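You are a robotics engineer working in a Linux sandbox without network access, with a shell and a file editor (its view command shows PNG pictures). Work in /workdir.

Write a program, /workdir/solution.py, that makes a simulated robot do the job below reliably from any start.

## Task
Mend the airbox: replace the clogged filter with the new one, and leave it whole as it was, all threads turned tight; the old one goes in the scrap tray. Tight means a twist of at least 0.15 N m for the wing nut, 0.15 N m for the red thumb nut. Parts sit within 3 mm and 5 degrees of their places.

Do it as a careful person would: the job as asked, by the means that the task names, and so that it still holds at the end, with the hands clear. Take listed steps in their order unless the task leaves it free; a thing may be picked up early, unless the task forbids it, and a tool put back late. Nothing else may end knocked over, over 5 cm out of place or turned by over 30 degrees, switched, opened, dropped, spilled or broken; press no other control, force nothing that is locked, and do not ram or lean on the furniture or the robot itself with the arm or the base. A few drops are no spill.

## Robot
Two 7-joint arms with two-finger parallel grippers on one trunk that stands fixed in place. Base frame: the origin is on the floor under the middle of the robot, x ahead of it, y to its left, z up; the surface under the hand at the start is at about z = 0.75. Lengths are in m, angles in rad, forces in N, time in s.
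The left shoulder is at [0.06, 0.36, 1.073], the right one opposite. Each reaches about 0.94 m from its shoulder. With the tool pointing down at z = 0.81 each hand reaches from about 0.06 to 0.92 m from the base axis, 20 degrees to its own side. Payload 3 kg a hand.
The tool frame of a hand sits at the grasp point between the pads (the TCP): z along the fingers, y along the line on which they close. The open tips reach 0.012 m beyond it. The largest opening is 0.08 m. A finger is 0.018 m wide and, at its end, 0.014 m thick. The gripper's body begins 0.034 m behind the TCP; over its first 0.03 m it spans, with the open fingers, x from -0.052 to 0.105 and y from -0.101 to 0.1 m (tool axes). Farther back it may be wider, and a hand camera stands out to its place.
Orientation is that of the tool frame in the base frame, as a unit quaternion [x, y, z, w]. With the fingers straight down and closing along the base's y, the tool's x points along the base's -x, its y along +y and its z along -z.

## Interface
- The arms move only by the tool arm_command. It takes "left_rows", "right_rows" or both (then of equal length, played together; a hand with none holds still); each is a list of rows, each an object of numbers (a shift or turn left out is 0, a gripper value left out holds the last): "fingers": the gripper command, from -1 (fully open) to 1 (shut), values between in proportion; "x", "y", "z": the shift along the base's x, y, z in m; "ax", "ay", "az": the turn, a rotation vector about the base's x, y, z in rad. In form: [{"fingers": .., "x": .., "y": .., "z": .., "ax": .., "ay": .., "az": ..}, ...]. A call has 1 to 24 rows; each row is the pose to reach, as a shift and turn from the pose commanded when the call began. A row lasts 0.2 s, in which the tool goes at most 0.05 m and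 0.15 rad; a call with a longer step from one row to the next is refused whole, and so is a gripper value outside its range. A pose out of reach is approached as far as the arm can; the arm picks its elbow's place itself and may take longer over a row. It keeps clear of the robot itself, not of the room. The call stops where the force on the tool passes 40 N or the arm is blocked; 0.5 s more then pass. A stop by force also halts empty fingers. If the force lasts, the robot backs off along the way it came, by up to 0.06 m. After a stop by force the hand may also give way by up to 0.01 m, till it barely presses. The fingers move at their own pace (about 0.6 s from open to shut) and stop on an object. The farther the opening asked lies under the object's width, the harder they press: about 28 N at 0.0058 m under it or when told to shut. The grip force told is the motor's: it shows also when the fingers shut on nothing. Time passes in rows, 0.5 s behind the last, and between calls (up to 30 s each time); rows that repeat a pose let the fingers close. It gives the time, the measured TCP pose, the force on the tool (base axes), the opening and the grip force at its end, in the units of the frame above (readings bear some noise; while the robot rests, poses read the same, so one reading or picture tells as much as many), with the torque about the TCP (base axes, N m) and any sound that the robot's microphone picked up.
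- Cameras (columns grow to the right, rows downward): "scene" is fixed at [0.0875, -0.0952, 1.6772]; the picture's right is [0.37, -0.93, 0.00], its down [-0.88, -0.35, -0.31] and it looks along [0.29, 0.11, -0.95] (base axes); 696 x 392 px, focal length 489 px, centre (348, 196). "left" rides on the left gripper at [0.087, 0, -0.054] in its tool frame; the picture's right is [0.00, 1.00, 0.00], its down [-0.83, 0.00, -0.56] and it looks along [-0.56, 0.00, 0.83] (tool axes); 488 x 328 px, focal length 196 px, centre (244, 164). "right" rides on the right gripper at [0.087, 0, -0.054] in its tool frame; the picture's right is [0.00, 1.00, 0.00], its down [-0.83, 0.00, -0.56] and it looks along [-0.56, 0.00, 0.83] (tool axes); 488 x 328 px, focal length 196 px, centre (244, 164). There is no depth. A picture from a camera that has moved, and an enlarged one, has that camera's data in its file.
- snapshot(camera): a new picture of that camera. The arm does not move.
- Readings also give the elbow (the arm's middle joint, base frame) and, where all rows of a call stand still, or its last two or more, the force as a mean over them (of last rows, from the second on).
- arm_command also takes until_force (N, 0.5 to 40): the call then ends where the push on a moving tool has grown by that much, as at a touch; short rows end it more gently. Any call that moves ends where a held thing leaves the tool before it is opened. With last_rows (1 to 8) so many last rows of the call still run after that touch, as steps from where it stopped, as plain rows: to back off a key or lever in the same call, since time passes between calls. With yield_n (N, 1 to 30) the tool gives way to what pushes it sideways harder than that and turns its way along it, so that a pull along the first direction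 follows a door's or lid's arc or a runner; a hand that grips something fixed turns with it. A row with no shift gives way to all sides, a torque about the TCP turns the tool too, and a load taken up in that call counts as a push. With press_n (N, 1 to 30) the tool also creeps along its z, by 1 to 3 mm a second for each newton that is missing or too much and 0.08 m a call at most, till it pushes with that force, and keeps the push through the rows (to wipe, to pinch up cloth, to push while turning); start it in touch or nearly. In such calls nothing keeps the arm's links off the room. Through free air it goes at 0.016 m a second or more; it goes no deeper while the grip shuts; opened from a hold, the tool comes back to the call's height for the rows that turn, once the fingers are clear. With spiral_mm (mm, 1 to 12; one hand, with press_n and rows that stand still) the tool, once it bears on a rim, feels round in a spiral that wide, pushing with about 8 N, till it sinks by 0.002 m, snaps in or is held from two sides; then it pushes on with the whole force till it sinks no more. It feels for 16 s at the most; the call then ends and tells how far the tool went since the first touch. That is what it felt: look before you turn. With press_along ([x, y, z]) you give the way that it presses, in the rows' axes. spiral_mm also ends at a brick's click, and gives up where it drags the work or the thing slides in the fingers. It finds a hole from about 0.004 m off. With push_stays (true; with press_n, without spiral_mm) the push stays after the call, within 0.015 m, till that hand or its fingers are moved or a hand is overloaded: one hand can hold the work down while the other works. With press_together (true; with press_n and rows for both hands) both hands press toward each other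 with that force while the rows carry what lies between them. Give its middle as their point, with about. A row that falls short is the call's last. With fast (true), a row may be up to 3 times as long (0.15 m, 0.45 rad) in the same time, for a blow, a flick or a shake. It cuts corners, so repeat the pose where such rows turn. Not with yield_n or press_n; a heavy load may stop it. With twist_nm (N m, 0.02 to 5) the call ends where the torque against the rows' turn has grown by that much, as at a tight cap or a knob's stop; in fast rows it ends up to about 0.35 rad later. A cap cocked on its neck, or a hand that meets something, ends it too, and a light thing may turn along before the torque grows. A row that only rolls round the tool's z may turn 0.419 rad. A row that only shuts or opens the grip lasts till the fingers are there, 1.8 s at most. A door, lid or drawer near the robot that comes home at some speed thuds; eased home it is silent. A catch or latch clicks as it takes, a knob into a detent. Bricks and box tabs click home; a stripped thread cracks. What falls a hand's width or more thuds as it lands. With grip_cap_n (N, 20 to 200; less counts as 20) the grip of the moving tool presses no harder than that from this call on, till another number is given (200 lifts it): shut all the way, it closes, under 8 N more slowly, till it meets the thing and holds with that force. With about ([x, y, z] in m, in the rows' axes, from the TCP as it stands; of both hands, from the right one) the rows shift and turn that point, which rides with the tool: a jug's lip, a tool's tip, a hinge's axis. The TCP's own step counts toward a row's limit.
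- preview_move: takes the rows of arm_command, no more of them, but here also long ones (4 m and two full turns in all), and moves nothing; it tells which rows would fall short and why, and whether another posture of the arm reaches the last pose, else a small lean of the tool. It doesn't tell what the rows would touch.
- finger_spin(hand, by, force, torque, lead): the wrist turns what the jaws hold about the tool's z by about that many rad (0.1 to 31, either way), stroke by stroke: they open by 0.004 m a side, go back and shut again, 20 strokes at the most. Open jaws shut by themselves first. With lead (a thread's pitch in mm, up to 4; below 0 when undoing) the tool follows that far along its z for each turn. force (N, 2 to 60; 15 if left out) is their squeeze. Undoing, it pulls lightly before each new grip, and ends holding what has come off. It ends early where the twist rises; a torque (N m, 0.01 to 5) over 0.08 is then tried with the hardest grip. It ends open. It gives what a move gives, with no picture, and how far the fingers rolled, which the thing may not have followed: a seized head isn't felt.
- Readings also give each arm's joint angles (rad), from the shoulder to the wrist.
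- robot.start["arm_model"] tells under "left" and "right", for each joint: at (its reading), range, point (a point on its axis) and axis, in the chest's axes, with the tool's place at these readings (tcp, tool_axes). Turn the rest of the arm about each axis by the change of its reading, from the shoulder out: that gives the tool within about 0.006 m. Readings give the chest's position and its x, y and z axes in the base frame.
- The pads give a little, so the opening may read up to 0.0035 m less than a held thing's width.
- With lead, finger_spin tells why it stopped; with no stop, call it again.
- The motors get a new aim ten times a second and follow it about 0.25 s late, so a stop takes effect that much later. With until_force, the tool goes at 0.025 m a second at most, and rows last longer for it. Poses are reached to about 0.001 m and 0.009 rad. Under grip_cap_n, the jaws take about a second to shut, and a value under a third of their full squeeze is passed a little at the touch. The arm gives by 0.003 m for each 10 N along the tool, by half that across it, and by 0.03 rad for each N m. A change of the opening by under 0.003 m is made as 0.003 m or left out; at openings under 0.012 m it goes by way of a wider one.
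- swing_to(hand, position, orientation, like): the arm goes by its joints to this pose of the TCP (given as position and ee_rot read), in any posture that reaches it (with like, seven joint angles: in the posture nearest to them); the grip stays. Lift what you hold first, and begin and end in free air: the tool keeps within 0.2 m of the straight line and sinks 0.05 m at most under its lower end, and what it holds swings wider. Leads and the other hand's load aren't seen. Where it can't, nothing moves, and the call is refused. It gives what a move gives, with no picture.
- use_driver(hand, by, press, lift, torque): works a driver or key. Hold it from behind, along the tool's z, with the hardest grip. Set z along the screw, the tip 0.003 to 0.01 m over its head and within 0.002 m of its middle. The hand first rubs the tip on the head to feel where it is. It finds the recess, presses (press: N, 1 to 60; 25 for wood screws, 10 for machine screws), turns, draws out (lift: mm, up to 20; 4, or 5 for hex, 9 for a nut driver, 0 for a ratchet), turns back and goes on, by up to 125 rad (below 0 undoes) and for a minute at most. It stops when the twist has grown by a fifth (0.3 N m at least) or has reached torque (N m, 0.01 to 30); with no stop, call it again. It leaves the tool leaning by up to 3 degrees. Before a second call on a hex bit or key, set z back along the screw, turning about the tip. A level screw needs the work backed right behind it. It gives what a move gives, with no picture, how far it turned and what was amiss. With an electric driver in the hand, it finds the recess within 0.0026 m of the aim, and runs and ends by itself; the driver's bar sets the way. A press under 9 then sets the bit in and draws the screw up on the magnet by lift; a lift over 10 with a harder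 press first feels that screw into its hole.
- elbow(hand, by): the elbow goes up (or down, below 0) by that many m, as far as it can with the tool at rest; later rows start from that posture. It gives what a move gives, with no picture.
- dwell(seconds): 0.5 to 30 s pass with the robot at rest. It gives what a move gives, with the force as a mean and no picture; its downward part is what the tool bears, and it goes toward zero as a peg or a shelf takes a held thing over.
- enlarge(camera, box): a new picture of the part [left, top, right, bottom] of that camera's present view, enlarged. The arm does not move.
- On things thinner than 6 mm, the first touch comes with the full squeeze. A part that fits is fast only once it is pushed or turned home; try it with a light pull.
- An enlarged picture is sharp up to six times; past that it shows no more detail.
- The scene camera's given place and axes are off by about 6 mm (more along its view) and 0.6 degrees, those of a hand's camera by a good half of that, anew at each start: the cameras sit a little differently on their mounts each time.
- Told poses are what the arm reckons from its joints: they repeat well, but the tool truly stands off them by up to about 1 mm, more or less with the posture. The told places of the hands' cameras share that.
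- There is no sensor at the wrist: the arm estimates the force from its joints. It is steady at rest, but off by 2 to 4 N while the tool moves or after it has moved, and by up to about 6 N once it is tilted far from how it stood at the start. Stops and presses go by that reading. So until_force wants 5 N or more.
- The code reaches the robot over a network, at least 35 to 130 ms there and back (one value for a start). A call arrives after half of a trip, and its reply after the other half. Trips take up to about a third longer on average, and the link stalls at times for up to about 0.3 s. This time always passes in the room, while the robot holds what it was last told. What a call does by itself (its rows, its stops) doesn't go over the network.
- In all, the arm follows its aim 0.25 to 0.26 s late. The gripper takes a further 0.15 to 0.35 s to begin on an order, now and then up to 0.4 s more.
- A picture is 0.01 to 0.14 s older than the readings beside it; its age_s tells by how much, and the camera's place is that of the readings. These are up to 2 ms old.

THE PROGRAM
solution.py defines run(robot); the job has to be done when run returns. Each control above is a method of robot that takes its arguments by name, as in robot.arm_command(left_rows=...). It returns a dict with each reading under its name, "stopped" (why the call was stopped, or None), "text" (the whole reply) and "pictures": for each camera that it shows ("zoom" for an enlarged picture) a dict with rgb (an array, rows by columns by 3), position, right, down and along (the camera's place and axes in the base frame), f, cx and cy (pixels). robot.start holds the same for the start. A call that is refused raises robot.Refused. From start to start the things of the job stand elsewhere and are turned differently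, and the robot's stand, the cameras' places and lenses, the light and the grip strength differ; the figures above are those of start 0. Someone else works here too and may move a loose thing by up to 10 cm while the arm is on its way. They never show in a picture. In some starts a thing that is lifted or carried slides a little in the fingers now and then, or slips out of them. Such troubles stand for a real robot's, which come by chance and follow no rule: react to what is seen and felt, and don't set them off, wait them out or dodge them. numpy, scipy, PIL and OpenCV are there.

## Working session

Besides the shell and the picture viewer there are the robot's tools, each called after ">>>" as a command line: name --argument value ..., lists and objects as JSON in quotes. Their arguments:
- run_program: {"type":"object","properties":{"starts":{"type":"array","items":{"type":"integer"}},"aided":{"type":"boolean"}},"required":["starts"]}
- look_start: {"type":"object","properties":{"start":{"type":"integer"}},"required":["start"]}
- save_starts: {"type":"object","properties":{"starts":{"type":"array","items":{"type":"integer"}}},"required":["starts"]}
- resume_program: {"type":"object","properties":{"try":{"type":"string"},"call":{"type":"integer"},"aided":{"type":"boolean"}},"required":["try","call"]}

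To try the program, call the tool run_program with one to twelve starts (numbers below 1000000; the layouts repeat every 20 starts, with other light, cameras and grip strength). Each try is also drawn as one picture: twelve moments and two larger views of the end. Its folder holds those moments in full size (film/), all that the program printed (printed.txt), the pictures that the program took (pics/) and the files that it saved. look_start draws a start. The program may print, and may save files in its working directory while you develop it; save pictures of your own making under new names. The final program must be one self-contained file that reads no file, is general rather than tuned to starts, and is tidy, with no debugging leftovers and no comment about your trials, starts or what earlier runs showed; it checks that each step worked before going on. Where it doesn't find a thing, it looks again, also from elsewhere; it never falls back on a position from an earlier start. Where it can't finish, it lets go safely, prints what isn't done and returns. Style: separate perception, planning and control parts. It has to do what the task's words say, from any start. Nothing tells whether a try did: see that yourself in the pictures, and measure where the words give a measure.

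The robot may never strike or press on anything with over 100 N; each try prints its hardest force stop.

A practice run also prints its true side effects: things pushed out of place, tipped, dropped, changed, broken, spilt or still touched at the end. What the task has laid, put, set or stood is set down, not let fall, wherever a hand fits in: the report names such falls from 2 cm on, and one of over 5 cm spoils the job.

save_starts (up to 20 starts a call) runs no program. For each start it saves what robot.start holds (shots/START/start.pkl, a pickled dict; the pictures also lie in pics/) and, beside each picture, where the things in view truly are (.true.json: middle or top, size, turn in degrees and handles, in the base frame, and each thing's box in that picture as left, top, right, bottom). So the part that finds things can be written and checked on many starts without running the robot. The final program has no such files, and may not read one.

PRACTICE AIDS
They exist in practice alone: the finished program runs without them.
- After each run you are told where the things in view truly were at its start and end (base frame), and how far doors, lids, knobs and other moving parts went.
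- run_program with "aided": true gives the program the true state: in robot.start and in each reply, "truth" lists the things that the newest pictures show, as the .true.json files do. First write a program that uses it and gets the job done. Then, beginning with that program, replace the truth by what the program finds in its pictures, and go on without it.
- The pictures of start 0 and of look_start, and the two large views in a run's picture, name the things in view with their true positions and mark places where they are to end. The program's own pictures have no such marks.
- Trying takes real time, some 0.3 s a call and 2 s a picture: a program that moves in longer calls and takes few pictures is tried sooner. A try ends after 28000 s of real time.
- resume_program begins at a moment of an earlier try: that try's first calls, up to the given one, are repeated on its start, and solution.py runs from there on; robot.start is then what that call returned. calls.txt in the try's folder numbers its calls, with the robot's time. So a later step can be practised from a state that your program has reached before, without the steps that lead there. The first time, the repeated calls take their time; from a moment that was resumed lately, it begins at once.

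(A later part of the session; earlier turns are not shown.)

```bash
cd /workdir && sed -n 430,870p src/6_job.py
```

```text
            self.eyes.hunt(part)
        raise Failure(f"the {part.name} could not be gripped")

    def set_down(self, point, yaw, tolerance=0.004):
        """Set the held part down on the point, and see how it lies. True if it stands there as it was set."""
        world, eyes = self.world, self.eyes
        part = world.held
        self.pilot.travel(raised(setting_place(part, world.hold, point, yaw), HOVER))
        sure = eyes.measure_hold(eyes.view()) and not self.in_doubt and abs(upright_pitch(world.hold)) < 0.3
        if super().set_down(point, yaw, tolerance) and sure:
            return eyes.locate(part)
        if not eyes.examine(part, part.middle):
            eyes.hunt(part)
        return False

    def scrap(self):
        """Set the held part into the tray. True if it is seen in there."""
        world, eyes = self.world, self.eyes
        part, tray = world.held, world.tray
        for _ in range(4):
            self.pilot.travel((*tray.pose.p[:2], BENCH + 0.11, 0, 0))
            try:
                if eyes.locate(tray):
                    self.set_down(tray.pose.p + 0.004 * UP, 0.0)
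                    eyes.locate(tray)
                    return world.in_tray(part)
            except Blocked:
                if world.held is None:
                    raise
        raise Failure(f"the {part.name} does not go into the tray")

    def empty_housing(self):
        """Tip out what lies on the housing's floor, and stand the housing back. Gives the point poured on."""
        arm, pilot = self.arm, self.pilot
        if not (plan := plan_pouring(self.world)):
            raise Failure("there is no room to empty the housing")
        grip, way, point = plan
        note("pour", grip, [place.round(3).tolist() for place in way], point)
        arm.grip(ROUND_WALL)
        pilot.travel(backed(grip, HOVER))
        if self.close_in(grip):
            arm.grip(0.0)
            pilot.follow(way)
            arm.wait(1.5)
            note("poured", self.world.wing_nut, arm.place, arm.pose.R[:, 2], arm.joints, peek=True)
            if arm.opening < 0.002:
                raise Failure("the housing has slipped out of the fingers")
            if pilot.follow(way[-2::-1]) and arm.move(raised(grip, 0.025)):
                arm.rise(-0.028, 0.003, until_force=9)
            arm.grip(ROUND_WALL)
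            arm.back_off(HOVER)
        return point

    def put_box_back(self, home):
        """Slide the closed box back by its knob if it has turned away from that pose."""
        arm, world = self.arm, self.world
        if abs(wrap(home.yaw - world.housing.pose.yaw)) > ASKEW:
            grip, box = self.reach_for(world.cover, []), world.housing.pose
            arm.grip(0.0)
            arm.move(grip + np.r_[home.p - box.p, wrap(home.yaw - box.yaw), 0], step=0.005, until_force=15)
            arm.grip(world.cover.ready)
            arm.rise(HOVER)
            world.update(world.housing, Pose.level(*arm.pose.p, box.yaw + arm.yaw - grip[3]))
            note("put back", np.degrees([home.yaw, box.yaw]).round())
            self.eyes.check_box()

    def aim_at_stud(self):
        """Bring the held part over its stud, and measure both. Gives the stud's tip, or None if the part hides too much."""
        world, eyes = self.world, self.eyes
        part = world.held
        for _ in range(5):
            box = world.housing.pose
            over = world.stud_tip(part) + (box.R @ (0.08, 0, 0.05) if part is world.cover else 0.025 * UP)
            self.pilot.travel((*over + world.hold.p[2] * UP, box.yaw, 0))
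            view = eyes.view()
            if not eyes.sight(world.box, view):
                if part is world.cover:
                    return None
                eyes.hunt(world.box)
            elif abs(wrap(world.housing.pose.yaw - box.yaw)) < 0.1:
                eyes.measure_hold(view)
                tip = world.stud_tip(part)
                return eyes.measure_stud(view, tip) if part in world.nuts else tip
        raise Failure("the box does not stay in its place")

    def fit(self, level):
        """Put the held part over its stud and lower it to the level. False if it does not go on as it is held."""
        arm, world, checked = self.arm, self.world, self.pilot.checked
        part = world.held
        for spiral in (0.0015, 0.0025, 0.0035):
            tip = self.aim_at_stud() if fit_for_stud(part, world.hold) else None
            if tip is None or not fit_for_stud(part, world.hold):
                return False
            yaw = world.housing.pose.yaw - wrap((Pose(R=DOWN) * world.hold).yaw, np.pi) * (part is world.cover)
            place = setting_place(part, world.hold, tip, yaw)
            checked(arm.move(raised(place, 0.018)))
            entered = (checked(arm.move(raised(place, 0.009), until_force=8))
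                       and checked(arm.settle_on(raised(place, 0.003), until_force=8))
                       and checked(arm.settle_on(raised(place, -0.004), until_force=6, step=0.0015)))
            gap = self.press_down(level) if entered else self.gap_over(level)
            note("fit", part, gap, (arm.pose.p - place[:3])[:2] * 1000)
            if gap > 0.002:
                checked(arm.feel_in(spiral))
                gap = self.gap_over(level) if self.gap_over(level) < 0.002 else self.press_down(level)
                note("felt", part, gap, (arm.pose.p - place[:3])[:2] * 1000)
            if -0.0035 < gap < 0.002:
                return True
            checked(arm.rise(place[2] + 0.015 - arm.aim.p[2], 0.01))
        return False

    def install(self):
        """Fit the held part, or else set it aside to take it afresh. True if it is seen in its place."""
        world, eyes = self.world, self.eyes
        part = world.held
        level = world.seat(part).p[2] + LOOSE * (part in world.nuts)
        if self.in_doubt or not self.fit(level):
            self.in_doubt = True
            self.park()
            eyes.check_box()
            return False
        self.let_go(level)
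        world.put_inside(part, part.pose)
        if part in world.nuts and eyes.rise_of(part) is None:
            eyes.hunt(part)
        elif part not in world.nuts:
            eyes.locate(part)
        return part in world.inside and abs(part.pose.p[2] - level) < 0.003

    def carry(self, part, deliver, good_enough=lambda: False):
        """Take the part and deliver it; take it again where that fails, unless it has come to lie well enough."""
        for _ in range(10):
            try:
                self.pick(part)
                if deliver():
                    return
            except Slipped:
                note("SLIPPED", part, self.arm.pose.p, peek=True)
                self.let_go(BENCH)
                self.eyes.hunt(part)
            if good_enough():
                return
        raise Failure(f"the {part.name} could not be put in its place")

    def set_aside(self, part, avoid=()):
        world = self.world
        self.carry(part, partial(self.park, avoid), lambda: not avoid and part not in world.inside and stands_free(world, part))


# ----------------------------------------------------------------------------
# Threads
# ----------------------------------------------------------------------------

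PITCH = 0.001 / (2 * np.pi)  # metres that a nut travels for each radian
LOOSE = 0.0062  # how high a nut lies over its seat when it is off the thread
SEATED = 0.0035  # the most that a seated nut may seem to stand over its seat
TIGHT = 0.15


class Spanner:
    """Turns nuts with the fingers. The box stands loose on the bench, so the hand leans on it while it twists hard."""

    def __init__(self, handler):
        self.handler, self.eyes, self.arm, self.world = handler, handler.eyes, handler.arm, handler.world

    def reach(self, nut):
        """Bring the fingers round the nut. The wing nut is turned by its hub, with the wings between the fingers."""
        self.handler.reach_for(nut, [], np.pi / 2 * nut.flat_sided)

    def grip_point(self, nut, rise):
        return np.r_[nut.pose.p[:2], self.world.seat(nut).p[2] + nut.grip_z + np.clip(rise, 0, LOOSE)]

    def stroke(self, nut, way):
        """The hand's yaw at the start of the next stroke, and its sweep; way is 1 to undo, -1 to do up."""
        arm = self.arm
        if not nut.flat_sided:
            return arm.middle_yaw - 2 * way, 4.0 * way
        start = arm.middle_yaw - 0.8 * way
        start += wrap(arm.aim_yaw - start, np.pi)
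        return start, arm.middle_yaw + way * np.pi / 2 - start

    def leave(self, nut):
        """Let go of the nut, and see where the box and the nut now are.

        Gives its rise, which is endless if it is off its stud.
        """
        arm = self.arm
        arm.grip(nut.ready)
        arm.rise(HOVER)
        yaw = arm.aim_yaw + np.pi / 2
        self.eyes.check_box()
        nut.pose = Pose.level(*nut.pose.p, yaw)
        for _ in range(3):
            self.handler.hover_over(nut)
            rise = self.eyes.rise_of(nut)
            if rise is not None:
                return rise
            self.eyes.hunt(nut)
            if nut not in self.world.inside:
                return np.inf
        raise Failure(f"the {nut.name} is not seen on its stud")

    def pull(self):
        """The force that it takes to raise the gripped nut a little."""
        arm = self.arm
        before = arm.push
        arm.rise(0.004, 0.002)
        force = before - arm.push
        arm.rise(-0.004, 0.002)
        return force

    def unscrew(self, nut):
        """Turn the nut through the thread's whole length, until it looks and feels loose on its stud."""
        arm = self.arm
        for attempt in range(4):
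            self.reach(nut)
            rise, (start, sweep) = 0.0, self.stroke(nut, 1)
            going = (arm.regrip(nut.ready, self.grip_point(nut, rise), start)
                     and arm.twist_through([0.0] + steps(0, 0.6, 0.08) + steps(0.6, sweep, 0.3), 15))
            arm.ease_off()
            while going and (rise := rise + sweep * PITCH) < LOOSE + 6 * PITCH:
                start, sweep = self.stroke(nut, 1)
                going = arm.regrip(nut.ready, self.grip_point(nut, rise + 2 * PITCH), start, sweep)
            pull = self.pull() if going else np.inf
            note("pull", nut, pull)
            if self.leave(nut) > LOOSE - 0.002 and (pull < 5 + 0.5 * attempt or nut not in self.world.inside):
                return
        raise Failure(f"the {nut.name} does not come loose")

    def run_down(self, nut, rise, until):
        """Spin the free nut down to that rise, or until it resists. False if a stroke was stopped."""
        arm, felt = self.arm, []
        while rise > until + 0.3 * PITCH and not (len(felt) > 2 and min(felt[-2:]) > np.median(felt[:-2]) + 0.18):
            start, sweep = self.stroke(nut, -1)
            sweep = max(sweep, (until - rise) / PITCH)
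            point = self.grip_point(nut, rise - 2 * PITCH)
            if rise < LOOSE - 2 * PITCH:
                going = arm.regrip(nut.ready, point, start, sweep, lean=4)
            else:
                going = arm.regrip(nut.ready, point, start) and arm.twist_through([0.0] + steps(0, sweep, 0.25), 6)
            if not going:
                return False
            rise += sweep * PITCH
            felt.append(arm.felt_twist())
        note("spun", nut, np.round(felt, 2).tolist(), arm.push)
        arm.ease_off()
        return True

    def idle_twists(self, nut):
        """What the twist reads while the open hand rolls as it does in tightening."""
        arm, felt = self.arm, []
        arm.grip(nut.ready)
        for _ in range(6):
            arm.twist_through([-0.08] * 2)
            felt.append(arm.felt_twist())
        arm.roll(arm.aim_yaw + 0.48)
        return felt

    def take_hold(self, nut, rise):
        """Grip the nut afresh for tightening. Gives how far the hand can then roll."""
        self.arm.ease_off()
        start, sweep = self.stroke(nut, -1)
        self.arm.regrip(nut.ready, self.grip_point(nut, rise), start)
        return 0.4 - sweep

    def tighten(self, nut, rise):
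        """Turn the nut in small steps until it resists. Gives the twist that it then bears."""
        arm, idle = self.arm, self.idle_twists(nut)
        felt, twists, zero, left = [], np.zeros(4), np.median(idle), 0.0
        while rise > -8 * PITCH and np.sum(twists > 0.1) < 20 and twists[-4:].mean() < (0.27 if nut.flat_sided else 0.19):
            if left <= 0:
                left = self.take_hold(nut, rise)
            angle = 0.07 if twists[-1] > 0.08 else 0.14
            if not arm.twist_through([-angle] * 2, 11):
                break
            rise, left = rise - angle * PITCH, left - angle
            felt.append(arm.felt_twist())
            zero = np.median(idle + felt[:-8])
            twists = np.r_[np.zeros(4), felt - zero]
            note("step", nut, rise / PITCH, twists[-1], arm.twist, arm.push, arm.pose.p[2], peek=twists[-1] > 0.08)
            if arm.pose.p[2] < self.grip_point(nut, rise)[2] - 0.002:
                if not nut.flat_sided and twists[-3:].mean() > 0.08:
                    break
                left = 0.0
        twist = twists[-4:].mean()
        if not nut.flat_sided and twist < 0.26:
            twist = max(twist, self.wring(nut, zero))
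        arm.ease_off()
        return twist

    def wring(self, nut, zero):
        """The last of the turn for a round nut.

        The pads pass on more twist the less the hand leans, and most in a brisk roll.
        """
        arm, twists = self.arm, []
        self.take_hold(nut, 0.0)
        for lean in (8, 7, 6, 5, 4, 3, 3):
            arm.twist_through([-0.08] * 2, lean)
            twists.append(arm.felt_twist() - zero)
            note("step", nut, 99.0, twists[-1], arm.twist, arm.push, arm.pose.p[2], peek=True)
            if len(twists) > 3 and np.mean(twists[-4:]) > 0.25:
                break
        else:
            arm.twist_through([-0.25] * 2, 4)
            note("brisk", nut)
        return np.mean(twists[-4:])

    def screw_down(self, nut):
        """Gives the twist that the nut was tightened to, or None if it has to be put on its stud again."""
        rise, margin = LOOSE, 3.5 * PITCH
        for _ in range(4):
            self.reach(nut)
            twist = self.tighten(nut, min(rise, margin)) if self.run_down(nut, rise, margin) else 0.0
            note("done", nut, twist, peek=True)
            rise, margin = max(self.leave(nut), 0.0), 16 * PITCH
            if nut not in self.world.inside:
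                return None
            if twist > TIGHT + 0.02:
                if rise < SEATED:
                    return twist
                self.unscrew(nut)
                return None
        if rise > SEATED:
            raise Failure(f"the {nut.name} does not screw down")
        return twist


# ----------------------------------------------------------------------------
# The job
# ----------------------------------------------------------------------------


class Job:
    """The right hand does the work; the left one waits aside until it has to fetch something."""

    def __init__(self, robot):
        self.robot, self.world = robot, World()
        right, left = (Pilot(Arm(robot, side), self.world) for side in ("right", "left"))
        self.handler = Handler(Eyes(Camera(robot, "right"), right), Hand(left))
        self.spanner = Spanner(self.handler)
        self.undone = []

    def get_ready(self):
        """Take the left arm out of the way, and look the bench over."""
        left = self.handler.helper.arm
        left.move(np.r_[left.aim.p[:2], RESTS["left"][2], left.aim_yaw, 0])
        left.move(RESTS["left"])
        self.handler.eyes.survey()

    def take_off(self, part):
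        if part in self.world.nuts:
            self.spanner.unscrew(part)
        self.handler.set_aside(part)

    def scrap(self, part):
        self.handler.carry(part, self.handler.scrap)

    def put_on(self, part):
        self.handler.carry(part, self.handler.install)

    def screw_on(self, nut):
        for _ in range(3):
            self.put_on(nut)
            home = self.world.housing.pose
            twist = self.spanner.screw_down(nut)
            if nut in self.world.thumb_nuts:
                self.handler.put_box_back(home)
            if twist is not None:
                print(f"The {nut.name} bears {twist:.2f} N m.")
                if twist < TIGHT:
                    self.undone.append(f"tighten the {nut.name}")
                return
        raise Failure(f"the {nut.name} does not take its thread")

    def recover(self, nut):
        """Find a nut that may have fallen into the housing, which holds nothing else by now; if so, pour it out."""
        handler = self.handler
        for _ in range(3):
            handler.eyes.check_box()
            if not handler.eyes.sees_in_housing(nut):
                return handler.eyes.hunt(nut)
            nut.pose = Pose(handler.empty_housing())
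        raise Failure(f"the {nut.name} does not come out of the housing")

    def steps_off(self, parts):
        """Steps, as (what is to be done, how), that take the parts off the box."""
        return [(f"put the {part.name} in the tray", partial(self.scrap, part)) if part is self.world.old_filter else
                (f"take off the {part.name}", partial(self.take_off, part)) for part in parts]

    def steps_on(self):
        """The steps that make the box whole."""
        world = self.world
        return [(f"fit the {part.name}", partial(self.screw_on if part in world.nuts else self.put_on, part))
                for part in (world.new_filter, world.plate, world.wing_nut, world.cover, *world.thumb_nuts)]

    def steps(self):
        world = self.world
        off = (*world.thumb_nuts, world.cover, world.wing_nut, world.plate, world.old_filter)
        return [("find the parts", self.get_ready), *self.steps_off(off), *self.steps_on()]

    def steps_after_losing(self, nut):
        """The steps that are left when the nut may lie in the open box: all else has to come out first."""
        world = self.world
        world.inside = [part for part in world.inside if part is not nut]
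        off = [part for part in (world.plate, world.old_filter, world.new_filter) if part in world.inside]
        return [*self.steps_off(off), (f"recover the {nut.name}", partial(self.recover, nut)), *self.steps_on()]

    def run(self):
        to_do, losses = self.steps(), 0
        try:
            while to_do:
                note("STEP", 13 - len(to_do))
                try:
                    to_do[0][1]()
                    del to_do[0]
                except Lost as loss:
                    if loss.thing is not self.world.wing_nut or (losses := losses + 1) > 2:
                        raise
                    to_do = self.steps_after_losing(loss.thing)
        except Exception as trouble:
            note("TROUBLE", traceback.format_exc())
            print(f"Stopped: {trouble}.")
        self.undone += [words for words, _ in to_do]
        print(f"Not done: {'; '.join(self.undone)}." if self.undone else "The airbox is mended.")
        with suppress(Failure, self.robot.Refused):
            self.handler.withdraw()


def run(robot):
    Job(robot).run()
```

```bash
cd /workdir && cat src/5_control.py
```

```text
# ----------------------------------------------------------------------------
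# Control
# ----------------------------------------------------------------------------

FULL_OPENING = 0.08
ROLL_ROW = 0.405
WRIST_MIDDLE = -0.785
GIVE = 0.0003  # metres that the arm gives for each newton along the tool
ROLL_GIVE = 0.03  # radians that it gives for each newton metre


class Failure(Exception):
    """The job cannot go on."""


class Blocked(Failure):
    """There is no way to where the hand should go."""

    def __str__(self):
        return "no safe way for the hand"


class Lost(Failure):
    """A thing is nowhere to be seen, or lies down in the housing, which is deeper than the fingers are long."""

    def __init__(self, thing, how):
        super().__init__(f"the {thing.name} {how}")
        self.thing = thing


class Slipped(Exception):
    """The held part has left the fingers."""


def steps(start, end, most):
    """Even steps from start (left out) to end."""
    return np.linspace(start, end, int(np.ceil(abs(end - start) / most)) + 1)[1:].tolist()


def finger_command(opening):
    return float(np.clip(1 - 2 * opening / FULL_OPENING, -1, 1))


class Arm:
    """One arm, with its last readings and the pose that it is commanded to (aim, aim_yaw)."""

    def __init__(self, robot, side):
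        self.robot, self.side = robot, side
        self.read(robot.start)
        self.aim, self.aim_yaw = self.pose, self.yaw

    def read(self, reply):
        def value(name):
            return np.array(reply[f"{self.side}_{name}"], float)

        self.pose = Pose(value("position"), Rotation.from_quat(value("ee_rot")).as_matrix())
        self.push, self.twist = value("contact_force")[2], value("moment")[2]
        self.opening, self.squeeze = float(value("grip_width")), float(value("grip_force"))
        self.stopped = reply.get("stopped")
        self.joints = q = value("joint angles")
        rough = (q[0] + q[2] - q[4] - q[6]) * (1 if self.side == "right" else -1)
        self.yaw = rough + wrap(self.pose.yaw - rough)
        self.middle_yaw = self.yaw + q[6] - WRIST_MIDDLE

    @property
    def place(self):
        """The aim as (x, y, z, yaw, pitch)."""
        pitch = pitch_of(self.aim)
        return np.r_[self.aim.p, self.aim_yaw, pitch * (abs(pitch) > 0.02)]

    def command(self, rows, goal, goal_yaw, **options):
        """Play the rows. True if they ran to their end."""
        self.read(self.robot.arm_command(**{f"{self.side}_rows": rows}, **options))
        self.aim, self.aim_yaw = goal, goal_yaw
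        short = np.linalg.norm(self.pose.p - goal.p) > 0.012 or abs(self.yaw - goal_yaw) > 0.1
        if self.stopped or short:
            self.aim, self.aim_yaw = self.pose, self.yaw
        return not (self.stopped or short)

    def wait(self, seconds):
        self.read(self.robot.dwell(seconds=seconds))

    def trust_readings(self):
        """In free air the hand stands at its aim: drop an aim that has strayed from the readings."""
        if np.abs(self.pose.p - self.aim.p).max() > 0.0013:
            self.aim, self.aim_yaw = self.pose, self.yaw

    def move(self, goal, step=0.035, **options):
        """Go straight to the place, in rows of at most step metres. True if nothing stopped the hand."""
        start, goal = self.place, np.asarray(goal, float)
        count = int(np.ceil(max(np.linalg.norm((goal - start)[:3]) / step, np.abs(goal - start)[3:].sum() / 0.135, 1)))
        places = np.linspace(start, goal, count + 1)[1:]
        for first in range(0, count, 20):
            rows = []
            for place in places[first:first + 20]:
                pose = hand_pose(place[:3], *place[3:])
                values = np.r_[pose.p - self.aim.p, turn_vector(pose.R @ self.aim.R.T)]
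                rows.append(dict(zip(("x", "y", "z", "ax", "ay", "az"), values.tolist())))
            if not self.command(rows, pose, place[3], **options):
                return False
        return True

    def settle_on(self, goal, **options):
        """Like move, but it makes up for how far the hand now stands beside its aim."""
        return self.move(goal + np.r_[np.clip(self.aim.p - self.pose.p, -0.0015, 0.0015), 0, 0], **options)

    def rise(self, height, step=0.015, **options):
        return self.move(raised(self.place, height), step, **options)

    def back_off(self, distance, step=0.015):
        return self.move(backed(self.place, distance), step)

    def roll(self, yaw):
        """Turn the hand about the upright through the TCP."""
        if self.place[4]:
            return self.move(np.r_[self.place[:3], yaw, self.place[4]])
        angle = yaw - self.aim_yaw
        rows = [{"az": a} for a in steps(0, angle, ROLL_ROW)]
        return abs(angle) < 1e-3 or self.command(rows, self.aim.moved(spin=(0, 0, angle)), yaw)

    @property
    def askew(self):
        """Has the upper arm wandered round its own axis? That costs reach."""
        return abs(self.joints[2]) > 1.0

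    def keep_elbow_up(self):
        if abs(np.sin(self.joints[1]) * np.sin(self.joints[2])) > 0.12:
            with suppress(self.robot.Refused):
                self.read(self.robot.elbow(hand=self.side, by=0.3))

    def straighten(self):
        """Go back to the posture with the elbow over the line from shoulder to hand. The hand strays a little on the way."""
        place = self.place * MIRROR[self.side]
        bearing = np.arctan2(*(place[:2] - SHOULDER)[::-1])
        like = [bearing, 0, 0, self.joints[3], 0, self.joints[5], bearing - place[3]]
        try:
            self.read(self.robot.swing_to(hand=self.side, position=self.aim.p.tolist(), like=np.array(like).tolist(),
                                          orientation=Rotation.from_matrix(self.aim.R).as_quat().tolist()))
        except self.robot.Refused:
            return
        self.aim, self.aim_yaw = self.pose, self.yaw

    def grip(self, opening):
        self.command([{"fingers": finger_command(opening)}], self.aim, self.aim_yaw)

    def regrip(self, opening, position, yaw, sweep=0.0, lean=0.0):
        """In one call: go to the position, open, roll to the yaw, shut, and roll by the sweep, leaning with that force."""
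        shift = dict(zip("xyz", (position - self.aim.p).tolist()))
        back, sink = yaw - self.aim_yaw, lean * GIVE
        rows = [shift, {**shift, "fingers": finger_command(opening)}]
        rows += [{**shift, "az": a} for a in steps(0, back, ROLL_ROW)]
        rows += [{**shift, "az": back, "fingers": 1}]
        rows += [{**shift, "z": shift["z"] - sink, "az": a} for a in steps(back, back + sweep, ROLL_ROW)]
        return self.command(rows, Pose(position - sink * UP, turn((0, 0, back + sweep)) @ self.aim.R), yaw + sweep)

    def twist_through(self, angles, lean=None):
        """Roll through the angles, while the hand leans on the work with that force or keeps its height."""
        sink = 0.0 if lean is None else self.aim.p[2] - self.pose.p[2] + lean * GIVE
        return self.command([{"az": a, "z": -sink} for a in angles], self.aim.moved(-sink * UP, (0, 0, angles[-1])),
                            self.aim_yaw + angles[-1])

    def ease_off(self):
        """Stop leaning on the work."""
        self.twist_through([0.0], 0)

    def felt_twist(self):
        """The torque against a clockwise roll, but for an offset: from its reading and from how far the wrist lags."""
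        return (self.twist + 2 * (self.yaw - self.aim_yaw) / ROLL_GIVE) / 3

    def feel_in(self, width):
        """Feel round with what the hand holds, which bears on a rim, in a spiral of that width, until it sinks in."""
        self.command([{}, {}], self.aim, self.aim_yaw, press_n=8, spiral_mm=1000 * width)
        self.aim, self.aim_yaw = self.pose, self.yaw


class Pilot:
    """Moves the working hand clear of all that is known, and watches over what it holds."""

    def __init__(self, arm, world):
        self.arm, self.world = arm, world

    def grips(self, part):
        """Do the fingers stand on something that may be the part?"""
        if part.spread:
            return abs(self.arm.opening - part.width) < 0.0035
        return 0.004 < self.arm.opening < part.ready - 0.004

    def checked(self, went):
        """Pass on how a move ended, unless the held part is gone."""
        part = self.world.held
        if part and not (self.grips(part) and (part.spread or self.arm.squeeze > 10)):
            self.arm.wait(1.5)
            if not self.grips(part):
                print(f"The {part.name} has slipped out of the fingers.")
                raise Slipped
        return went

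    def follow(self, way):
        """Go from place to place, in short legs between which the elbow is kept up."""
        arm = self.arm
        for corner in way:
            if np.linalg.norm(corner[:3] - arm.aim.p) < 0.01 and abs(corner[3] - arm.aim_yaw) > 0.5 and not arm.place[4]:
                if not self.checked(arm.roll(corner[3])):
                    return False
            start = arm.place
            leg = 0.08 if max(abs(start[4]), abs(corner[4])) > 0.15 else 0.36
            length = max(np.linalg.norm((corner - start)[:3]), np.abs(corner - start)[3:].sum() / 4.5)
            for share in steps(0, 1, leg / length) if length > 0.0005 else ():
                if not self.checked(arm.move(start + share * (corner - start), step=0.03)):
                    return False
                arm.keep_elbow_up()
                arm.trust_readings()
        return True

    def try_travel(self, goal):
        """Go to the place over or round all that is known. False if there is no way."""
        arm, world, goal = self.arm, self.world, np.array(goal, float)
        if (np.abs(goal - arm.place) < (0.012, 0.012, 0.012, 0.1, 0.1)).all() and self.follow([goal]):
            return True
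        for margin in (0.015, 0.03, 0.05):
            way = route(world, world.obstacles(), hand_balls(arm.opening, world.held, world.hold), arm.place, goal, margin)
            if way is None:
                return False
            if self.follow(way):
                return True
        return False

    def start_afresh(self):
        """Go up into free air and straighten the arm there."""
        if not self.try_travel(free_air(self.world)):
            self.checked(self.arm.rise(0.04, until_force=15))
            self.try_travel(free_air(self.world))
        if self.arm.pose.p[2] > BENCH + 0.2:
            self.arm.straighten()
            note("straightened", self.arm.joints)

    def travel_to_any(self, goals):
        """Go to the first of the places to which there is a way. Gives its number."""
        for afresh in (False, True):
            if afresh:
                self.start_afresh()
            for k, goal in enumerate(goals):
                if self.try_travel(goal):
                    return k
        raise Blocked

    def travel(self, goal):
        self.travel_to_any([goal])
```

```bash
cd /workdir && cat src/3_perception.py
```

```text
# ----------------------------------------------------------------------------
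# Perception
# ----------------------------------------------------------------------------


def ramp(values, low, high):
    return np.clip((values - low) / (high - low), 0, 1)


class View:
    """A picture with its camera, and the (model, pose) pairs that ride on the hand or stand about."""

    def __init__(self, picture, mount_error=None, riders=(), others=()):
        self.rgb = np.asarray(picture["rgb"])
        self.f, self.centre = picture["f"], np.array([picture["cx"], picture["cy"]]) - 0.5
        axes = np.array([picture["right"], picture["down"], picture["along"]], float).T
        self.told = Pose(picture["position"], Rotation.from_matrix(axes).as_matrix())
        self.pose = self.told * (mount_error or Pose())
        self.riders, self.blockers = list(riders), [*riders, *others]
        self.size = np.array(self.rgb.shape[1::-1])
        self.tone = cv2.GaussianBlur(np.log(self.rgb.astype(np.float32) + 30), (0, 0), 0.7)
        self._maps = {}

    def project(self, points):
        q = self.pose.local(points)
        return self.centre + self.f * q[..., :2] / np.maximum(q[..., 2:], 1e-3)

    def shows(self, points, border=3):
        pixels = self.project(points)
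        return ((pixels > border) & (pixels < self.size - 1 - border)).all(-1)

    def at_height(self, pixels, z):
        """Where the rays of these pixels meet the level z."""
        flat = (np.asarray(pixels, float) - self.centre) / self.f
        rays = np.concatenate([flat, np.ones_like(flat[..., :1])], -1) @ self.pose.R.T
        return self.pose.p + rays * (z - self.pose.p[2]) / np.minimum(rays[..., 2:], -1e-3)

    def scale(self, point):
        """Pixels to the metre at that point."""
        return self.f / max(self.pose.local(point)[2], 0.02)

    def normals(self, points, tangents):
        along = self.project(points + 1e-4 * tangents) - self.project(points)
        along /= np.linalg.norm(along, axis=-1, keepdims=True) + 1e-12
        return np.stack([-along[..., 1], along[..., 0]], -1)

    def sample(self, image, points):
        """The image's values where the points show; 0 outside the picture."""
        pixels = np.rint(self.project(points)).astype(int)
        u, v = pixels[..., 0], pixels[..., 1]
        inside = (u >= 0) & (u < self.size[0]) & (v >= 0) & (v < self.size[1])
        return image[v * inside, u * inside] * inside

    def beside(self, things):
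        """1 at the pixels that none of the (model, pose) pairs covers."""
        mask = np.ones(self.rgb.shape[:2], np.uint8)
        for model, pose in things:
            for solid in model.solids:
                pixels = np.clip(self.project(pose.apply(solid.hull)), -1e4, 1e4).astype(np.int32)
                cv2.fillConvexPoly(mask, cv2.convexHull(pixels), 0)
        return mask.astype(np.float32)

    def clear(self, but=None):
        """1 at the pixels that nothing on the hand covers."""
        riders = [(model, pose) for model, pose in self.riders if model is not but]
        key = ("clear", len(riders))
        if key not in self._maps:
            self._maps[key] = self.beside(riders)
        return self._maps[key]

    def tint(self, name):
        """Per pixel how much it has that colour (0 to 1)."""
        if name not in self._maps:
            r, g, b = np.log(cv2.GaussianBlur(self.rgb.astype(np.float32), (0, 0), 0.7) + 6).transpose(2, 0, 1)
            redness, yellowness = r - g, g - b
            self._maps[name] = {
                "red": ramp(redness - 0.4 * np.maximum(yellowness, 0), 0.22, 0.42),
                "yellow": ramp(yellowness - 0.5 * redness, 0.45, 0.7),
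                "brass": ramp(yellowness - redness, 0.18, 0.38),
                "blue": ramp(-redness - yellowness, 0.3, 0.6),
            }[name]
        return self._maps[name]

    def edge_field(self, blur):
        """Per pixel the doubled angle of the colour gradient, as a complex number: near 1 in size on clean edges."""
        blur = round(max(blur, 0.7) * 2) / 2
        if blur not in self._maps:
            tone = cv2.GaussianBlur(self.tone, (0, 0), max(0.5, 0.4 * blur))
            gx, gy = (cv2.Scharr(tone, cv2.CV_32F, *d) / 32 for d in ((1, 0), (0, 1)))
            power = (gx * gx + gy * gy).sum(2)
            floor = 6 * np.percentile(power, 40) + 1e-6
            real, imaginary, power = (cv2.GaussianBlur(image, (0, 0), blur) for image in
                                      ((gx * gx - gy * gy).sum(2), 2 * (gx * gy).sum(2), power))
            self._maps[blur] = ((real + 1j * imaginary) / (power + floor)).astype(np.complex64)
        return self._maps[blur]

    def agreement(self, points, tangents, blur=1.0, shifts=np.zeros((1, 3))):
        """For each shift and edge point how well the picture shows such an edge there (-1 to 1)."""
        n = self.normals(points, tangents)
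        field = self.sample(self.edge_field(blur), points + shifts[:, None])
        return (field * (n[:, 0] - 1j * n[:, 1]) ** 2).real

    def nearest_edges(self, pixels, normals, reach):
        """Along each normal, the offset of the likeliest edge (pixels) and a weight for it."""
        offsets = np.arange(-np.ceil(2 * reach) - 1, np.ceil(2 * reach) + 1.1, 0.5)
        side = np.stack([normals[:, 1], -normals[:, 0]], -1)
        profile = 0
        for k in (-1.5, 0, 1.5):
            at = (pixels + k * side)[:, None] + offsets[:, None] * normals[:, None]
            at = at.astype(np.float32)
            profile = profile + cv2.remap(self.tone, at[..., 0], at[..., 1], cv2.INTER_CUBIC,
                                          borderMode=cv2.BORDER_REPLICATE) / 3
        slope = np.linalg.norm(profile[:, 2:] - profile[:, :-2], axis=2)
        before, here, after = slope[:, :-2], slope[:, 1:-1], slope[:, 2:]
        offsets = offsets[2:-2]
        strength = here / (here + 0.06)
        merit = ((here >= before) & (here > after)) * strength * np.exp(-0.5 * (offsets / reach) ** 2)
        k, rows = merit.argmax(1), np.arange(len(pixels))
        a, b, c = before[rows, k], here[rows, k], after[rows, k]
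        fine = np.clip(0.25 * (a - c) / np.minimum(a - 2 * b + c, -1e-9), -0.25, 0.25)
        return offsets[k] + fine, strength[rows, k] ** 2 * (merit[rows, k] > 0)


ALL_WAYS = np.eye(6)
ON_A_LEVEL = ALL_WAYS[[0, 1, 5]]
ON_A_LEVEL_ROUND = ALL_WAYS[[0, 1]]


def solve_edges(place, count, reaches):
    """Fit parameters so that model edges lie on picture edges.

    place(x) gives a list of (view, points, tangents); reaches are the search widths in metres.
    """
    x = np.zeros(count)
    for reach in reaches:
        targets = []
        for view, points, tangents in place(x):
            pixels, normals = view.project(points), view.normals(points, tangents)
            width = max(reach * view.scale(points.mean(0)), 1.0)
            offsets, weights = view.nearest_edges(pixels, normals, width)
            targets.append((pixels + offsets[:, None] * normals, normals, weights, width))

        def misses(x):
            return np.concatenate([((view.project(points) - goal) * normals).sum(1) / width
                                   for (view, points, _), (goal, normals, _, width) in zip(place(x), targets)])

        weights = np.concatenate([t[2] for t in targets])
        miss = misses(x)
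        slopes = np.array([(misses(x + 1e-5 * e) - miss) / 1e-5 for e in np.eye(count)]).T
        step = np.zeros(count)
        for softness in (1.0, 0.6, 0.4, 0.4):
            w = weights / (1 + ((miss + slopes @ step) / softness) ** 2) ** 2
            normal = slopes.T @ (w[:, None] * slopes)
            step = -np.linalg.solve(normal + 1e-4 * np.diag(np.diag(normal)) + 30 * np.eye(count),
                                    slopes.T @ (w * miss))
        x = x + step
    return x


def likeness(model, pose, views, shifts=np.zeros((1, 3)), slack=0.0, most=400):
    """How well the views show the model at the pose moved by each shift: about 0 by chance, 1 at best."""
    edges = paint = shown = expected = 0
    for view in views:
        points, tangents = model.seen_edges(pose, view) if len(shifts) == 1 else model.facing_edges(pose, view.pose.p)
        every = len(points) // most + 1
        points, tangents = pose.apply(points[::every]), tangents[::every] @ pose.R.T
        mask = view.clear(model)
        clear = view.sample(mask, points + shifts[:, None]) if len(shifts) > 1 else np.ones((1, len(points)))
        marks = view.agreement(points, tangents, max(1.0, slack * view.scale(pose.p)), shifts)
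        edges, shown, expected = edges + (marks * clear).sum(1), shown + clear.sum(1), expected + len(points)
        if model.tint:
            spots = pose.apply(model.paint) + shifts[:, None]
            share = view.sample(view.tint(model.tint) * mask, spots).sum(1) / (view.sample(mask, spots).sum(1) + 0.5)
            paint = paint + share * clear.sum(1)
    count = np.maximum(shown, 0.5 * expected) + 5
    return (edges + paint) / (2 * count) if model.tint else edges / count


def spill(model, pose, view):
    """How much of the band round the model's outline has its colour too, where nothing else accounts for that."""
    corners = np.clip(view.project(pose.apply(model.hull)), -1e4, 1e4).astype(np.int32)
    outside = cv2.fillConvexPoly(np.ones(view.rgb.shape[:2], np.uint8), cv2.convexHull(corners), 0)
    distance = cv2.distanceTransform(outside, cv2.DIST_L2, 3) / view.scale(pose.p)
    coloured = [b for b in view.blockers if b[0].tint and b[0] is not model]
    band = (distance > 0.0015) & (distance < 0.005) & (view.beside(coloured) > 0)
    return float((view.tint(model.tint) * band).sum() / (band.sum() + 1))


def refine(model, pose, views, ways, reach=0.002):
    """Move the pose in the given ways (rows: shift, turn) onto the edges that the views show."""
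    for reaches in (reach * np.array([1, 1, 0.6, 0.6]), np.minimum(0.6 * reach, [0.0007, 0.0005, 0.0004, 0.0003, 0.0003])):
        seen = [(view, *model.seen_edges(pose, view)) for view in views]
        seen = [s for s in seen if len(s[1]) >= 8]
        if not seen:
            break

        def shifted(x, start=pose):
            return start.moved(*np.split(x @ ways, 2))

        def place(x):
            at = shifted(x)
            return [(view, at.apply(points), tangents @ at.R.T) for view, points, tangents in seen]

        pose = shifted(solve_edges(place, len(ways), reaches))
    return pose


def grid(span, step, first, second):
    """Shifts that fill a square in the plane of two axes."""
    ticks = np.arange(-span, span + step / 2, step)
    return (ticks[:, None, None] * np.asarray(first) + ticks[:, None] * np.asarray(second)).reshape(-1, 3)


def no_handicap(pose):
    return 0.0


def best_match(model, views, guesses, shifts, step, ways, keep, handicap=no_handicap):
    """Try every shift of every guess and refine the best few; a handicap of 1 rules a pose out.

    Gives the best pose and its score.
    """
    found = []
    for pose in guesses:
        scores = likeness(model, pose, views, shifts, 0.6 * step, most=90)
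        found += [(scores[k], pose.moved(shifts[k])) for k in np.argsort(-scores)[:8]]
    starts = []
    for _, pose in sorted(found, key=lambda f: -f[0]):
        if len(starts) < keep and all(np.abs(pose.apply(model.hull) - other.apply(model.hull)).max() > 2.5 * step
                                      for other in starts) and handicap(pose) < 1:
            starts.append(pose)
    found = []
    for start in starts:
        pose = refine(model, start, views, ways, step)
        spilt = np.mean([spill(model, pose, view) for view in views]) if model.tint else 0.0
        found.append((pose, float(likeness(model, pose, views)[0] - handicap(pose) - min(0.6 * spilt, 0.12))))
    return max(found, key=lambda f: f[1], default=(guesses[0], 0.0))


def tiled(views, guesses, span, step):
    """Guesses and shifts that cover the level square round each guess, in tiles over which the model looks alike."""
    distance = min(np.linalg.norm(view.pose.p - guesses[0].p) for view in views)
    tiles = int(np.ceil(span / (0.2 * distance)))
    middles = (2 * np.arange(tiles) + 1 - tiles) * span / tiles
    return ([guess.moved((x, y, 0)) for x, y, guess in product(middles, middles, guesses)],
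            grid(span / tiles, step, (1, 0, 0), (0, 1, 0)))


def search(model, views, guess, span, swing=np.pi, step=None, keep=4, handicap=no_handicap):
    """Find the model on the level of the guess, within span of it and turned by swing at most."""
    step = step or max(model.radius / 25, 2 / max(view.scale(guess.p) for view in views), span / 40)
    angles = [0.0]
    if model.symmetry:
        swing = min(swing, model.symmetry / 2)
        angles = np.linspace(-swing, swing, 2 * int(np.ceil(swing * model.radius / step / 1.5)) + 1)
    guesses, shifts = tiled(views, [guess.moved(spin=(0, 0, angle)) for angle in angles], span, step)
    return best_match(model, views, guesses, shifts, step, ON_A_LEVEL if model.symmetry else ON_A_LEVEL_ROUND, keep, handicap)


def search_lying(model, views, point, rests, span, heights, step, allowed):
    """Find the model in one of the rests, with its middle within span of the point and at one of the heights over it."""
    guesses, shifts = tiled(views, model.lying_at(point, rests), span, step)
    shifts = np.vstack([shifts + height * UP for height in heights])
    return best_match(model, views, guesses, shifts, step, ALL_WAYS, 12, lambda pose: float(not allowed(pose)))


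def search_in_hand(model, views, tool, hold, rolls, span=0.006):
    """Find how the model lies between the fingers, having slid or swung from the hold (its pose in the tool frame)."""
    x, y, z = tool.R.T
    still = np.zeros(3)
    ways = [np.r_[axis, still] for axis in (x, y, z)] + [np.r_[still, z]] * bool(model.symmetry)
    step = max(model.radius / 80, 0.0004, span / 20)

    def crosswise(pose):
        return 0.09 * min(abs(tool.local(pose.p)[0] - hold.p[0]) / span, 1)

    def match(pitches, ways):
        guesses = [tool * Pose(R=turn((0, pitch, 0))) * hold * Pose(R=turn((0, 0, roll)))
                   for pitch in pitches for roll in rolls]
        return best_match(model, views, guesses, grid(span, step, x, z), step, np.array(ways), 5, crosswise)

    slid, swung = match([0], ways), match(np.linspace(-0.21, 0.21, 7), ways + [np.r_[still, y]])
    return swung if swung[1] > slid[1] + 0.04 else slid


def search_on_stud(model, views, seat, swing):
    """Find a nut anywhere on the length of its stud."""
    shifts = np.vstack([grid(0.003, 0.0006, (1, 0, 0), (0, 1, 0)) + (0, 0, z) for z in np.arange(-0.001, 0.009, 0.001)])
    angles = np.linspace(-swing, swing, 2 * int(swing / 0.07) + 1) if model.symmetry else [0]
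    ways = ALL_WAYS[[0, 1, 2, 5] if model.symmetry else [0, 1, 2]]
    return best_match(model, views, [seat.moved(spin=(0, 0, a)) for a in angles], shifts, 0.0006, ways, 5)


def blobs(view, tint, z, smallest, largest, known=()):
    """Places on the level z of the patches of that colour whose area (square metres) is within the bounds.

    Patches on the coloured ones among the known (model, pose) pairs do not count.
    """
    mask = np.ones(view.rgb.shape[:2], np.float32)
    for model, pose in sorted(known, key=lambda k: k[1].p[2]):
        mask[view.beside([(model, pose)]) == 0] = not model.tint
    mask = view.clear() * cv2.erode(mask, np.ones((5, 5)))
    count, _, stats, middles = cv2.connectedComponentsWithStats((view.tint(tint) * mask > 0.5).astype(np.uint8))
    places = [(view.at_height(middles[k], z), stats[k, cv2.CC_STAT_AREA]) for k in range(1, count)]
    places.sort(key=lambda p: -p[1])
    return [place for place, area in places if smallest < area / view.scale(place) ** 2 < largest]


def crossing(eyes, marks):
    """The point nearest to the lines from the eyes through the marks, and by how much the lines miss it."""
    ways = [(mark - eye) / np.linalg.norm(mark - eye) for eye, mark in zip(eyes, marks)]
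    across = [np.eye(3) - np.outer(way, way) for way in ways]
    point = np.linalg.pinv(sum(across)) @ sum(a @ eye for a, eye in zip(across, eyes))
    return point, max(np.linalg.norm(a @ (point - eye)) for a, eye in zip(across, eyes))


def find_coloured(model, views, z):
    """The best match of a coloured thing that stands on the level z, anywhere in the views."""
    area = np.pi * model.radius ** 2
    places = [p for view in views for p in blobs(view, model.tint, z + 0.8 * model.height, 0.15 * area, 3 * area)[:4]]
    found = [search(model, views, Pose((*p[:2], z)), 0.6 * model.radius, keep=1) for p in places if p[0] < 0.8]
    return max(found, key=lambda f: f[1], default=(None, 0.0))


def find_closed_box(cover, views):
    """The cover on the box, by its two red nuts. Gives its pose and likeness."""
    found = []
    for view in views:
        nuts = blobs(view, "red", BENCH + RIM + 0.018, 0.0002, 0.0012)[:8]
        for a, b in product(nuts, nuts):
            if abs(np.linalg.norm(a - b) - 2 * STUD_Y) < 0.015 and a[1] > b[1]:
                guess = Pose.level(*(a + b)[:2] / 2, BENCH + RIM, np.arctan2(b[0] - a[0], a[1] - b[1]))
                pose = refine(cover, guess, [view], ON_A_LEVEL, 0.005)
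                found.append((pose, float(likeness(cover, pose, [view], slack=0.003)[0])))
    return max(found, key=lambda f: f[1], default=(None, 0.0))


def find_bench_corner(views, box, tray):
    """The bench's front left corner, from the edges where its light top ends: before the box and left of the tray.

    Gives its pose and the weaker edge's contrast.
    """
    def contrast(points, inward):
        total = 0
        for view in views:
            tone = view.tone.mean(2)
            inner, outer = points + 0.005 * inward, points - 0.005 * inward
            shown = view.sample(view.clear(), inner) * view.sample(view.clear(), outer)
            total = total + (np.clip(view.sample(tone, inner) - view.sample(tone, outer), 0, 0.3) * shown).mean(1)
        return total / 0.3 / len(views)

    found = []
    for yaw in np.arange(-0.2, 0.201, 0.02):
        frame = Pose.level(box.p[0], box.p[1], BENCH, yaw)
        fronts = np.arange(-0.35, -0.06, 0.002)
        lefts = max(frame.local(tray.p)[1], 0.05) + np.arange(0.04, 0.35, 0.002)
        front = contrast(frame.apply([[(x, y, 0) for y in np.arange(-0.45, 0.25, 0.01)] for x in fronts]), frame.R[:, 0])
        x0 = fronts[front.argmax()]
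        left = contrast(frame.apply([[(x0 + x, y, 0) for x in np.arange(0, 0.25, 0.01)] for y in lefts]), -frame.R[:, 1])
        found.append((frame * Pose((x0, lefts[left.argmax()], 0)), front.max(), left.max()))
    pose, front, left = max(found, key=lambda f: 2 * f[1] + f[2])
    return pose, float(min(front, left))


def fit_mount(views, model, pose, error):
    """Fit the hand camera's error on its mount and the model's pose together."""
    for reaches in ([0.006, 0.005, 0.004, 0.003, 0.002], [0.0015, 0.001, 0.0007], [0.0005, 0.0004, 0.0003, 0.0003]):
        for view in views:
            view.pose = view.told * error
        chosen = [view for view in views if view.scale(pose.p) * reaches[0] < 15]
        seen = [(view, *model.seen_edges(pose, view)) for view in chosen]
        seen = [s for s in seen if len(s[1]) >= 8]
        if not seen:
            break

        def changed(x, error=error, pose=pose):
            return error.moved(x[:3], x[3:6]), pose.moved((x[6], x[7], 0), (0, 0, x[8]))

        def place(x):
            mount, at = changed(x)
            for view in views:
                view.pose = view.told * mount
            return [(view, at.apply(points), tangents @ at.R.T) for view, points, tangents in seen]

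        x = solve_edges(place, 9, reaches)
        place(x)
        error, pose = changed(x)
    return error, pose


def calibrate(ahead, reverse, others, model, pose):
    """Find the hand camera's true place on its mount from views of one thing.

    The reverse views are taken half a turn of the hand from those ahead, which doubles the sideways error.
    Gives the mount's error, the thing's pose and the least likeness among the views.
    """
    def slid(shift):
        """Camera and thing shifted together on the level, which looks the same in the views ahead."""
        return error.moved(ahead[-1].told.R.T @ shift), pose.moved(shift)

    error, pose = fit_mount(ahead, model, pose, Pose())
    error, pose = slid(ahead[-1].told.R @ error.p * (-1, -1, 0))
    for view in reverse:
        view.pose = view.told * error
    error, pose = slid((search(model, reverse, pose, 0.028, 0.03, 0.001)[0].p - pose.p) / 2)
    views = ahead + reverse + others
    error, pose = fit_mount(views, model, pose, error)
    return error, pose, min(float(likeness(model, pose, [view])[0]) for view in views)


class Camera:
    """A hand camera, with what has been learnt about its place on the mount."""

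    def __init__(self, robot, name):
        self.robot, self.name, self.error = robot, name, Pose()

    def view(self, riders, others):
        return View(self.robot.snapshot(camera=self.name)["pictures"][self.name], self.error, riders, others)

    def close_up(self, view, point, radius):
        """An enlarged picture of the ball of that radius, while the hand still stands as for the view."""
        half = view.size / view.size[1] * np.clip(radius * view.scale(point), view.size[1] / 12, view.size[1] / 2)
        middle = np.clip(view.project(point) + 0.5, half, view.size - half)
        box = np.rint(np.r_[middle - half, middle + half]).astype(int).tolist()
        picture = self.robot.enlarge(camera=self.name, box=box)["pictures"]["zoom"]
        return View(picture, self.error, view.riders, view.blockers[len(view.riders):])
```

```bash
cd /workdir && cat dev/right.py && cat dev/drop.py && cat dev/ed.py && cat dev/st.py && cat dev/build.sh
```

```text
# kinematic benchmark of standing a fallen nut up: python3 dev/right.py seed n
import sys; sys.path.insert(0,'/workdir/dev')
from st import *
from collections import Counter
rng=np.random.default_rng(int(sys.argv[1])); res=Counter(); NEW='plan_righting' in globals(); t0=time.time()
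runs=sorted(glob.glob('runs/040_start*'))+[d for d in sorted(glob.glob('runs/035_start*')) if int(d[14:])>=92]
for it in range(int(sys.argv[2])):
    d=runs[rng.integers(len(runs))][5:]; wing=rng.random()<0.4
    w=state(d,int(rng.choice([4,9]) if wing else rng.choice([1,2,11,12]))); n=w.wing_nut if wing else w.thumb_nuts[int(rng.integers(2))]
    if n in w.inside: w.inside.remove(n)
    n.pose=None; rests=[r for r in n.model.rests if 0.5<r[0]<3]
    def lay(p,tilt,roll,head):
        R=turn(head*UP)@turn((0,tilt,0))@turn(roll*UP); q=Pose(np.r_[p[:2],0]-(R@n.model.middle)*(1,1,0),R); return q.moved((0,0,BENCH-n.model.lowest(q)))
    while True:
        p=w.housing.pose.apply((rng.uniform(-.14,.2),rng.uniform(-.3,.3),0.008)); x,y,_=w.corner.local(p)
        if x>0.01 and y<-0.01 and min(t.distance(p,q) for t,q in w.obstacles())>0.017: break
    r=rests[rng.integers(len(rests))]; n.pose=lay(p,r[0],r[1],rng.uniform(0,7)); out='stuck'; log=[]
    for move in range(1,9):
        g=plan_grips(w,n)
        if not g: out='nogrip' if move==1 else 'nogrip later'; break
        hand=hand_pose(g[0][0][:3],*g[0][0][3:]); true=hand.inverse()*n.pose
        square=abs(true.R[1,2])<0.45; w.take(n,gripped(n,true))
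        if square: true=w.hold
        if NEW: s=plan_righting(w,())
        else:
            s=plan_parking(w)
            if s is None: w.hold=n.usual_hold(); s=plan_parking(w)
        if s is None: out='noroom'; break
        pl=setting_place(n,w.hold,*s); q=hand_pose(pl[:3],*pl[3:])*true; w.held=None; log.append((round(g[0][0][4],2),square,round(pl[4],2),round(q.tilt,2)))
        if q.tilt<0.5:
            n.pose=Pose.level(*q.p[:2],BENCH,q.yaw); out=move if plan_grips(w,n) else 'nogrip upright'; break
        r=min([r for r in rests if r[1]==0],key=lambda r:abs(r[0]-q.tilt-0.15)); n.pose=lay(q.apply(n.model.middle)+rng.normal(0,.004,3),r[0],0,np.arctan2(q.R[1,2],q.R[0,2])+rng.normal(0,.3))
    res['wing' if wing else 'thumb',out]+=1
    if out=='stuck' and len(sys.argv)>3: print(d,n.name,[tuple(map(float,l)) for l in log])
for k in ('thumb','wing'): print(k,sorted([(str(b),c) for (a,b),c in res.items() if a==k]))
print('%.0f s'%(time.time()-t0))

# ---- dev only: open the fingers now and then while carrying
DROP = dict(p=0.3, most=4, n=0, left=None, rng=None, only=None)
_take = World.take
def _take2(self, part, hold):
    if DROP['rng'] is None: DROP['rng'] = np.random.default_rng(int(abs(self.housing.pose.p[0]) * 1e6))
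    rng = DROP['rng']; p = DROP['p'] * (0.3 if JOB.handler.in_doubt else 1) * (not part.spread) * (1.5 if part is self.wing_nut else 1)
    if DROP['only'] and DROP['only'] not in part.name: p = 0
    DROP['left'] = None
    if DROP['n'] < DROP['most'] and rng.random() < p: DROP['left'] = int(rng.integers(2, 16) if rng.random() < 0.7 else rng.integers(16, 30))
    _take(self, part, hold)
World.take = _take2
_command = Arm.command
def _command2(self, rows, goal, goal_yaw, **o):
    w = JOB.world
    if w.held and DROP['left'] is not None and not o and 'fingers' not in rows[0]:
        if DROP['left'] < len(rows):
            k, DROP['left'] = DROP['left'], None; DROP['n'] += 1; f = finger_command(self.opening + 0.005)
            rows = [dict(r, fingers=f) if i >= k - 2 else r for i, r in enumerate(rows + [rows[-1]] * 2)][:24]
            SPY.log('INJECT', w.held.name, (self.aim.p + [rows[k].get(a, 0) for a in 'xyz']).round(3).tolist(), 'over box' * w.over_box(self.aim.p + [rows[k].get(a, 0) for a in 'xyz']))
            _command(self, rows, goal, goal_yaw); self.grip(0.0); return False
        DROP['left'] -= len(rows)
    return _command(self, rows, goal, goal_yaw, **o)
Arm.command = _command2
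ASKEW = 0.08
import os; os.chdir('/workdir')
G,M,V,P,C,J=['src/'+f for f in ('1_geometry.py','2_models.py','3_perception.py','4_planning.py','5_control.py','6_job.py')]
def sub(path, old, new, count=1):
    s = open(path).read()
    assert old in s, (path, old[:60])
    open(path, 'w').write(s.replace(old, new, count))
def block(path, start, end, new):
    s = open(path).read(); a = s.index(start); b = s.index(end, a + 1)
    open(path, 'w').write(s[:a] + new + s[b:])
import sys,pickle,time,glob
exec(''.join(open(f).read() for f in sorted(glob.glob('/workdir/src/[1-9]_*.py'))))
np.set_printoptions(precision=3, suppress=True, linewidth=200)
def state(run,k=None):
    S=pickle.load(open(f'runs/{run}/states.pkl','rb')); st=S[max(S) if k is None else k]; w=World()
    T={t.name:t for t in w.parts+[w.housing,w.tray,w.leaflet]}; un=lambda p:p and Pose(*p)
    for n,p in st['things'].items(): T[n].pose=un(p)
    w.corner,w.inside=un(st['corner']),[T[n] for n in st['inside']]; return w
cd /workdir; cat src/[1-9]_*.py dev/spy.py $1 > solution.py; python3 -c "import solution"
```

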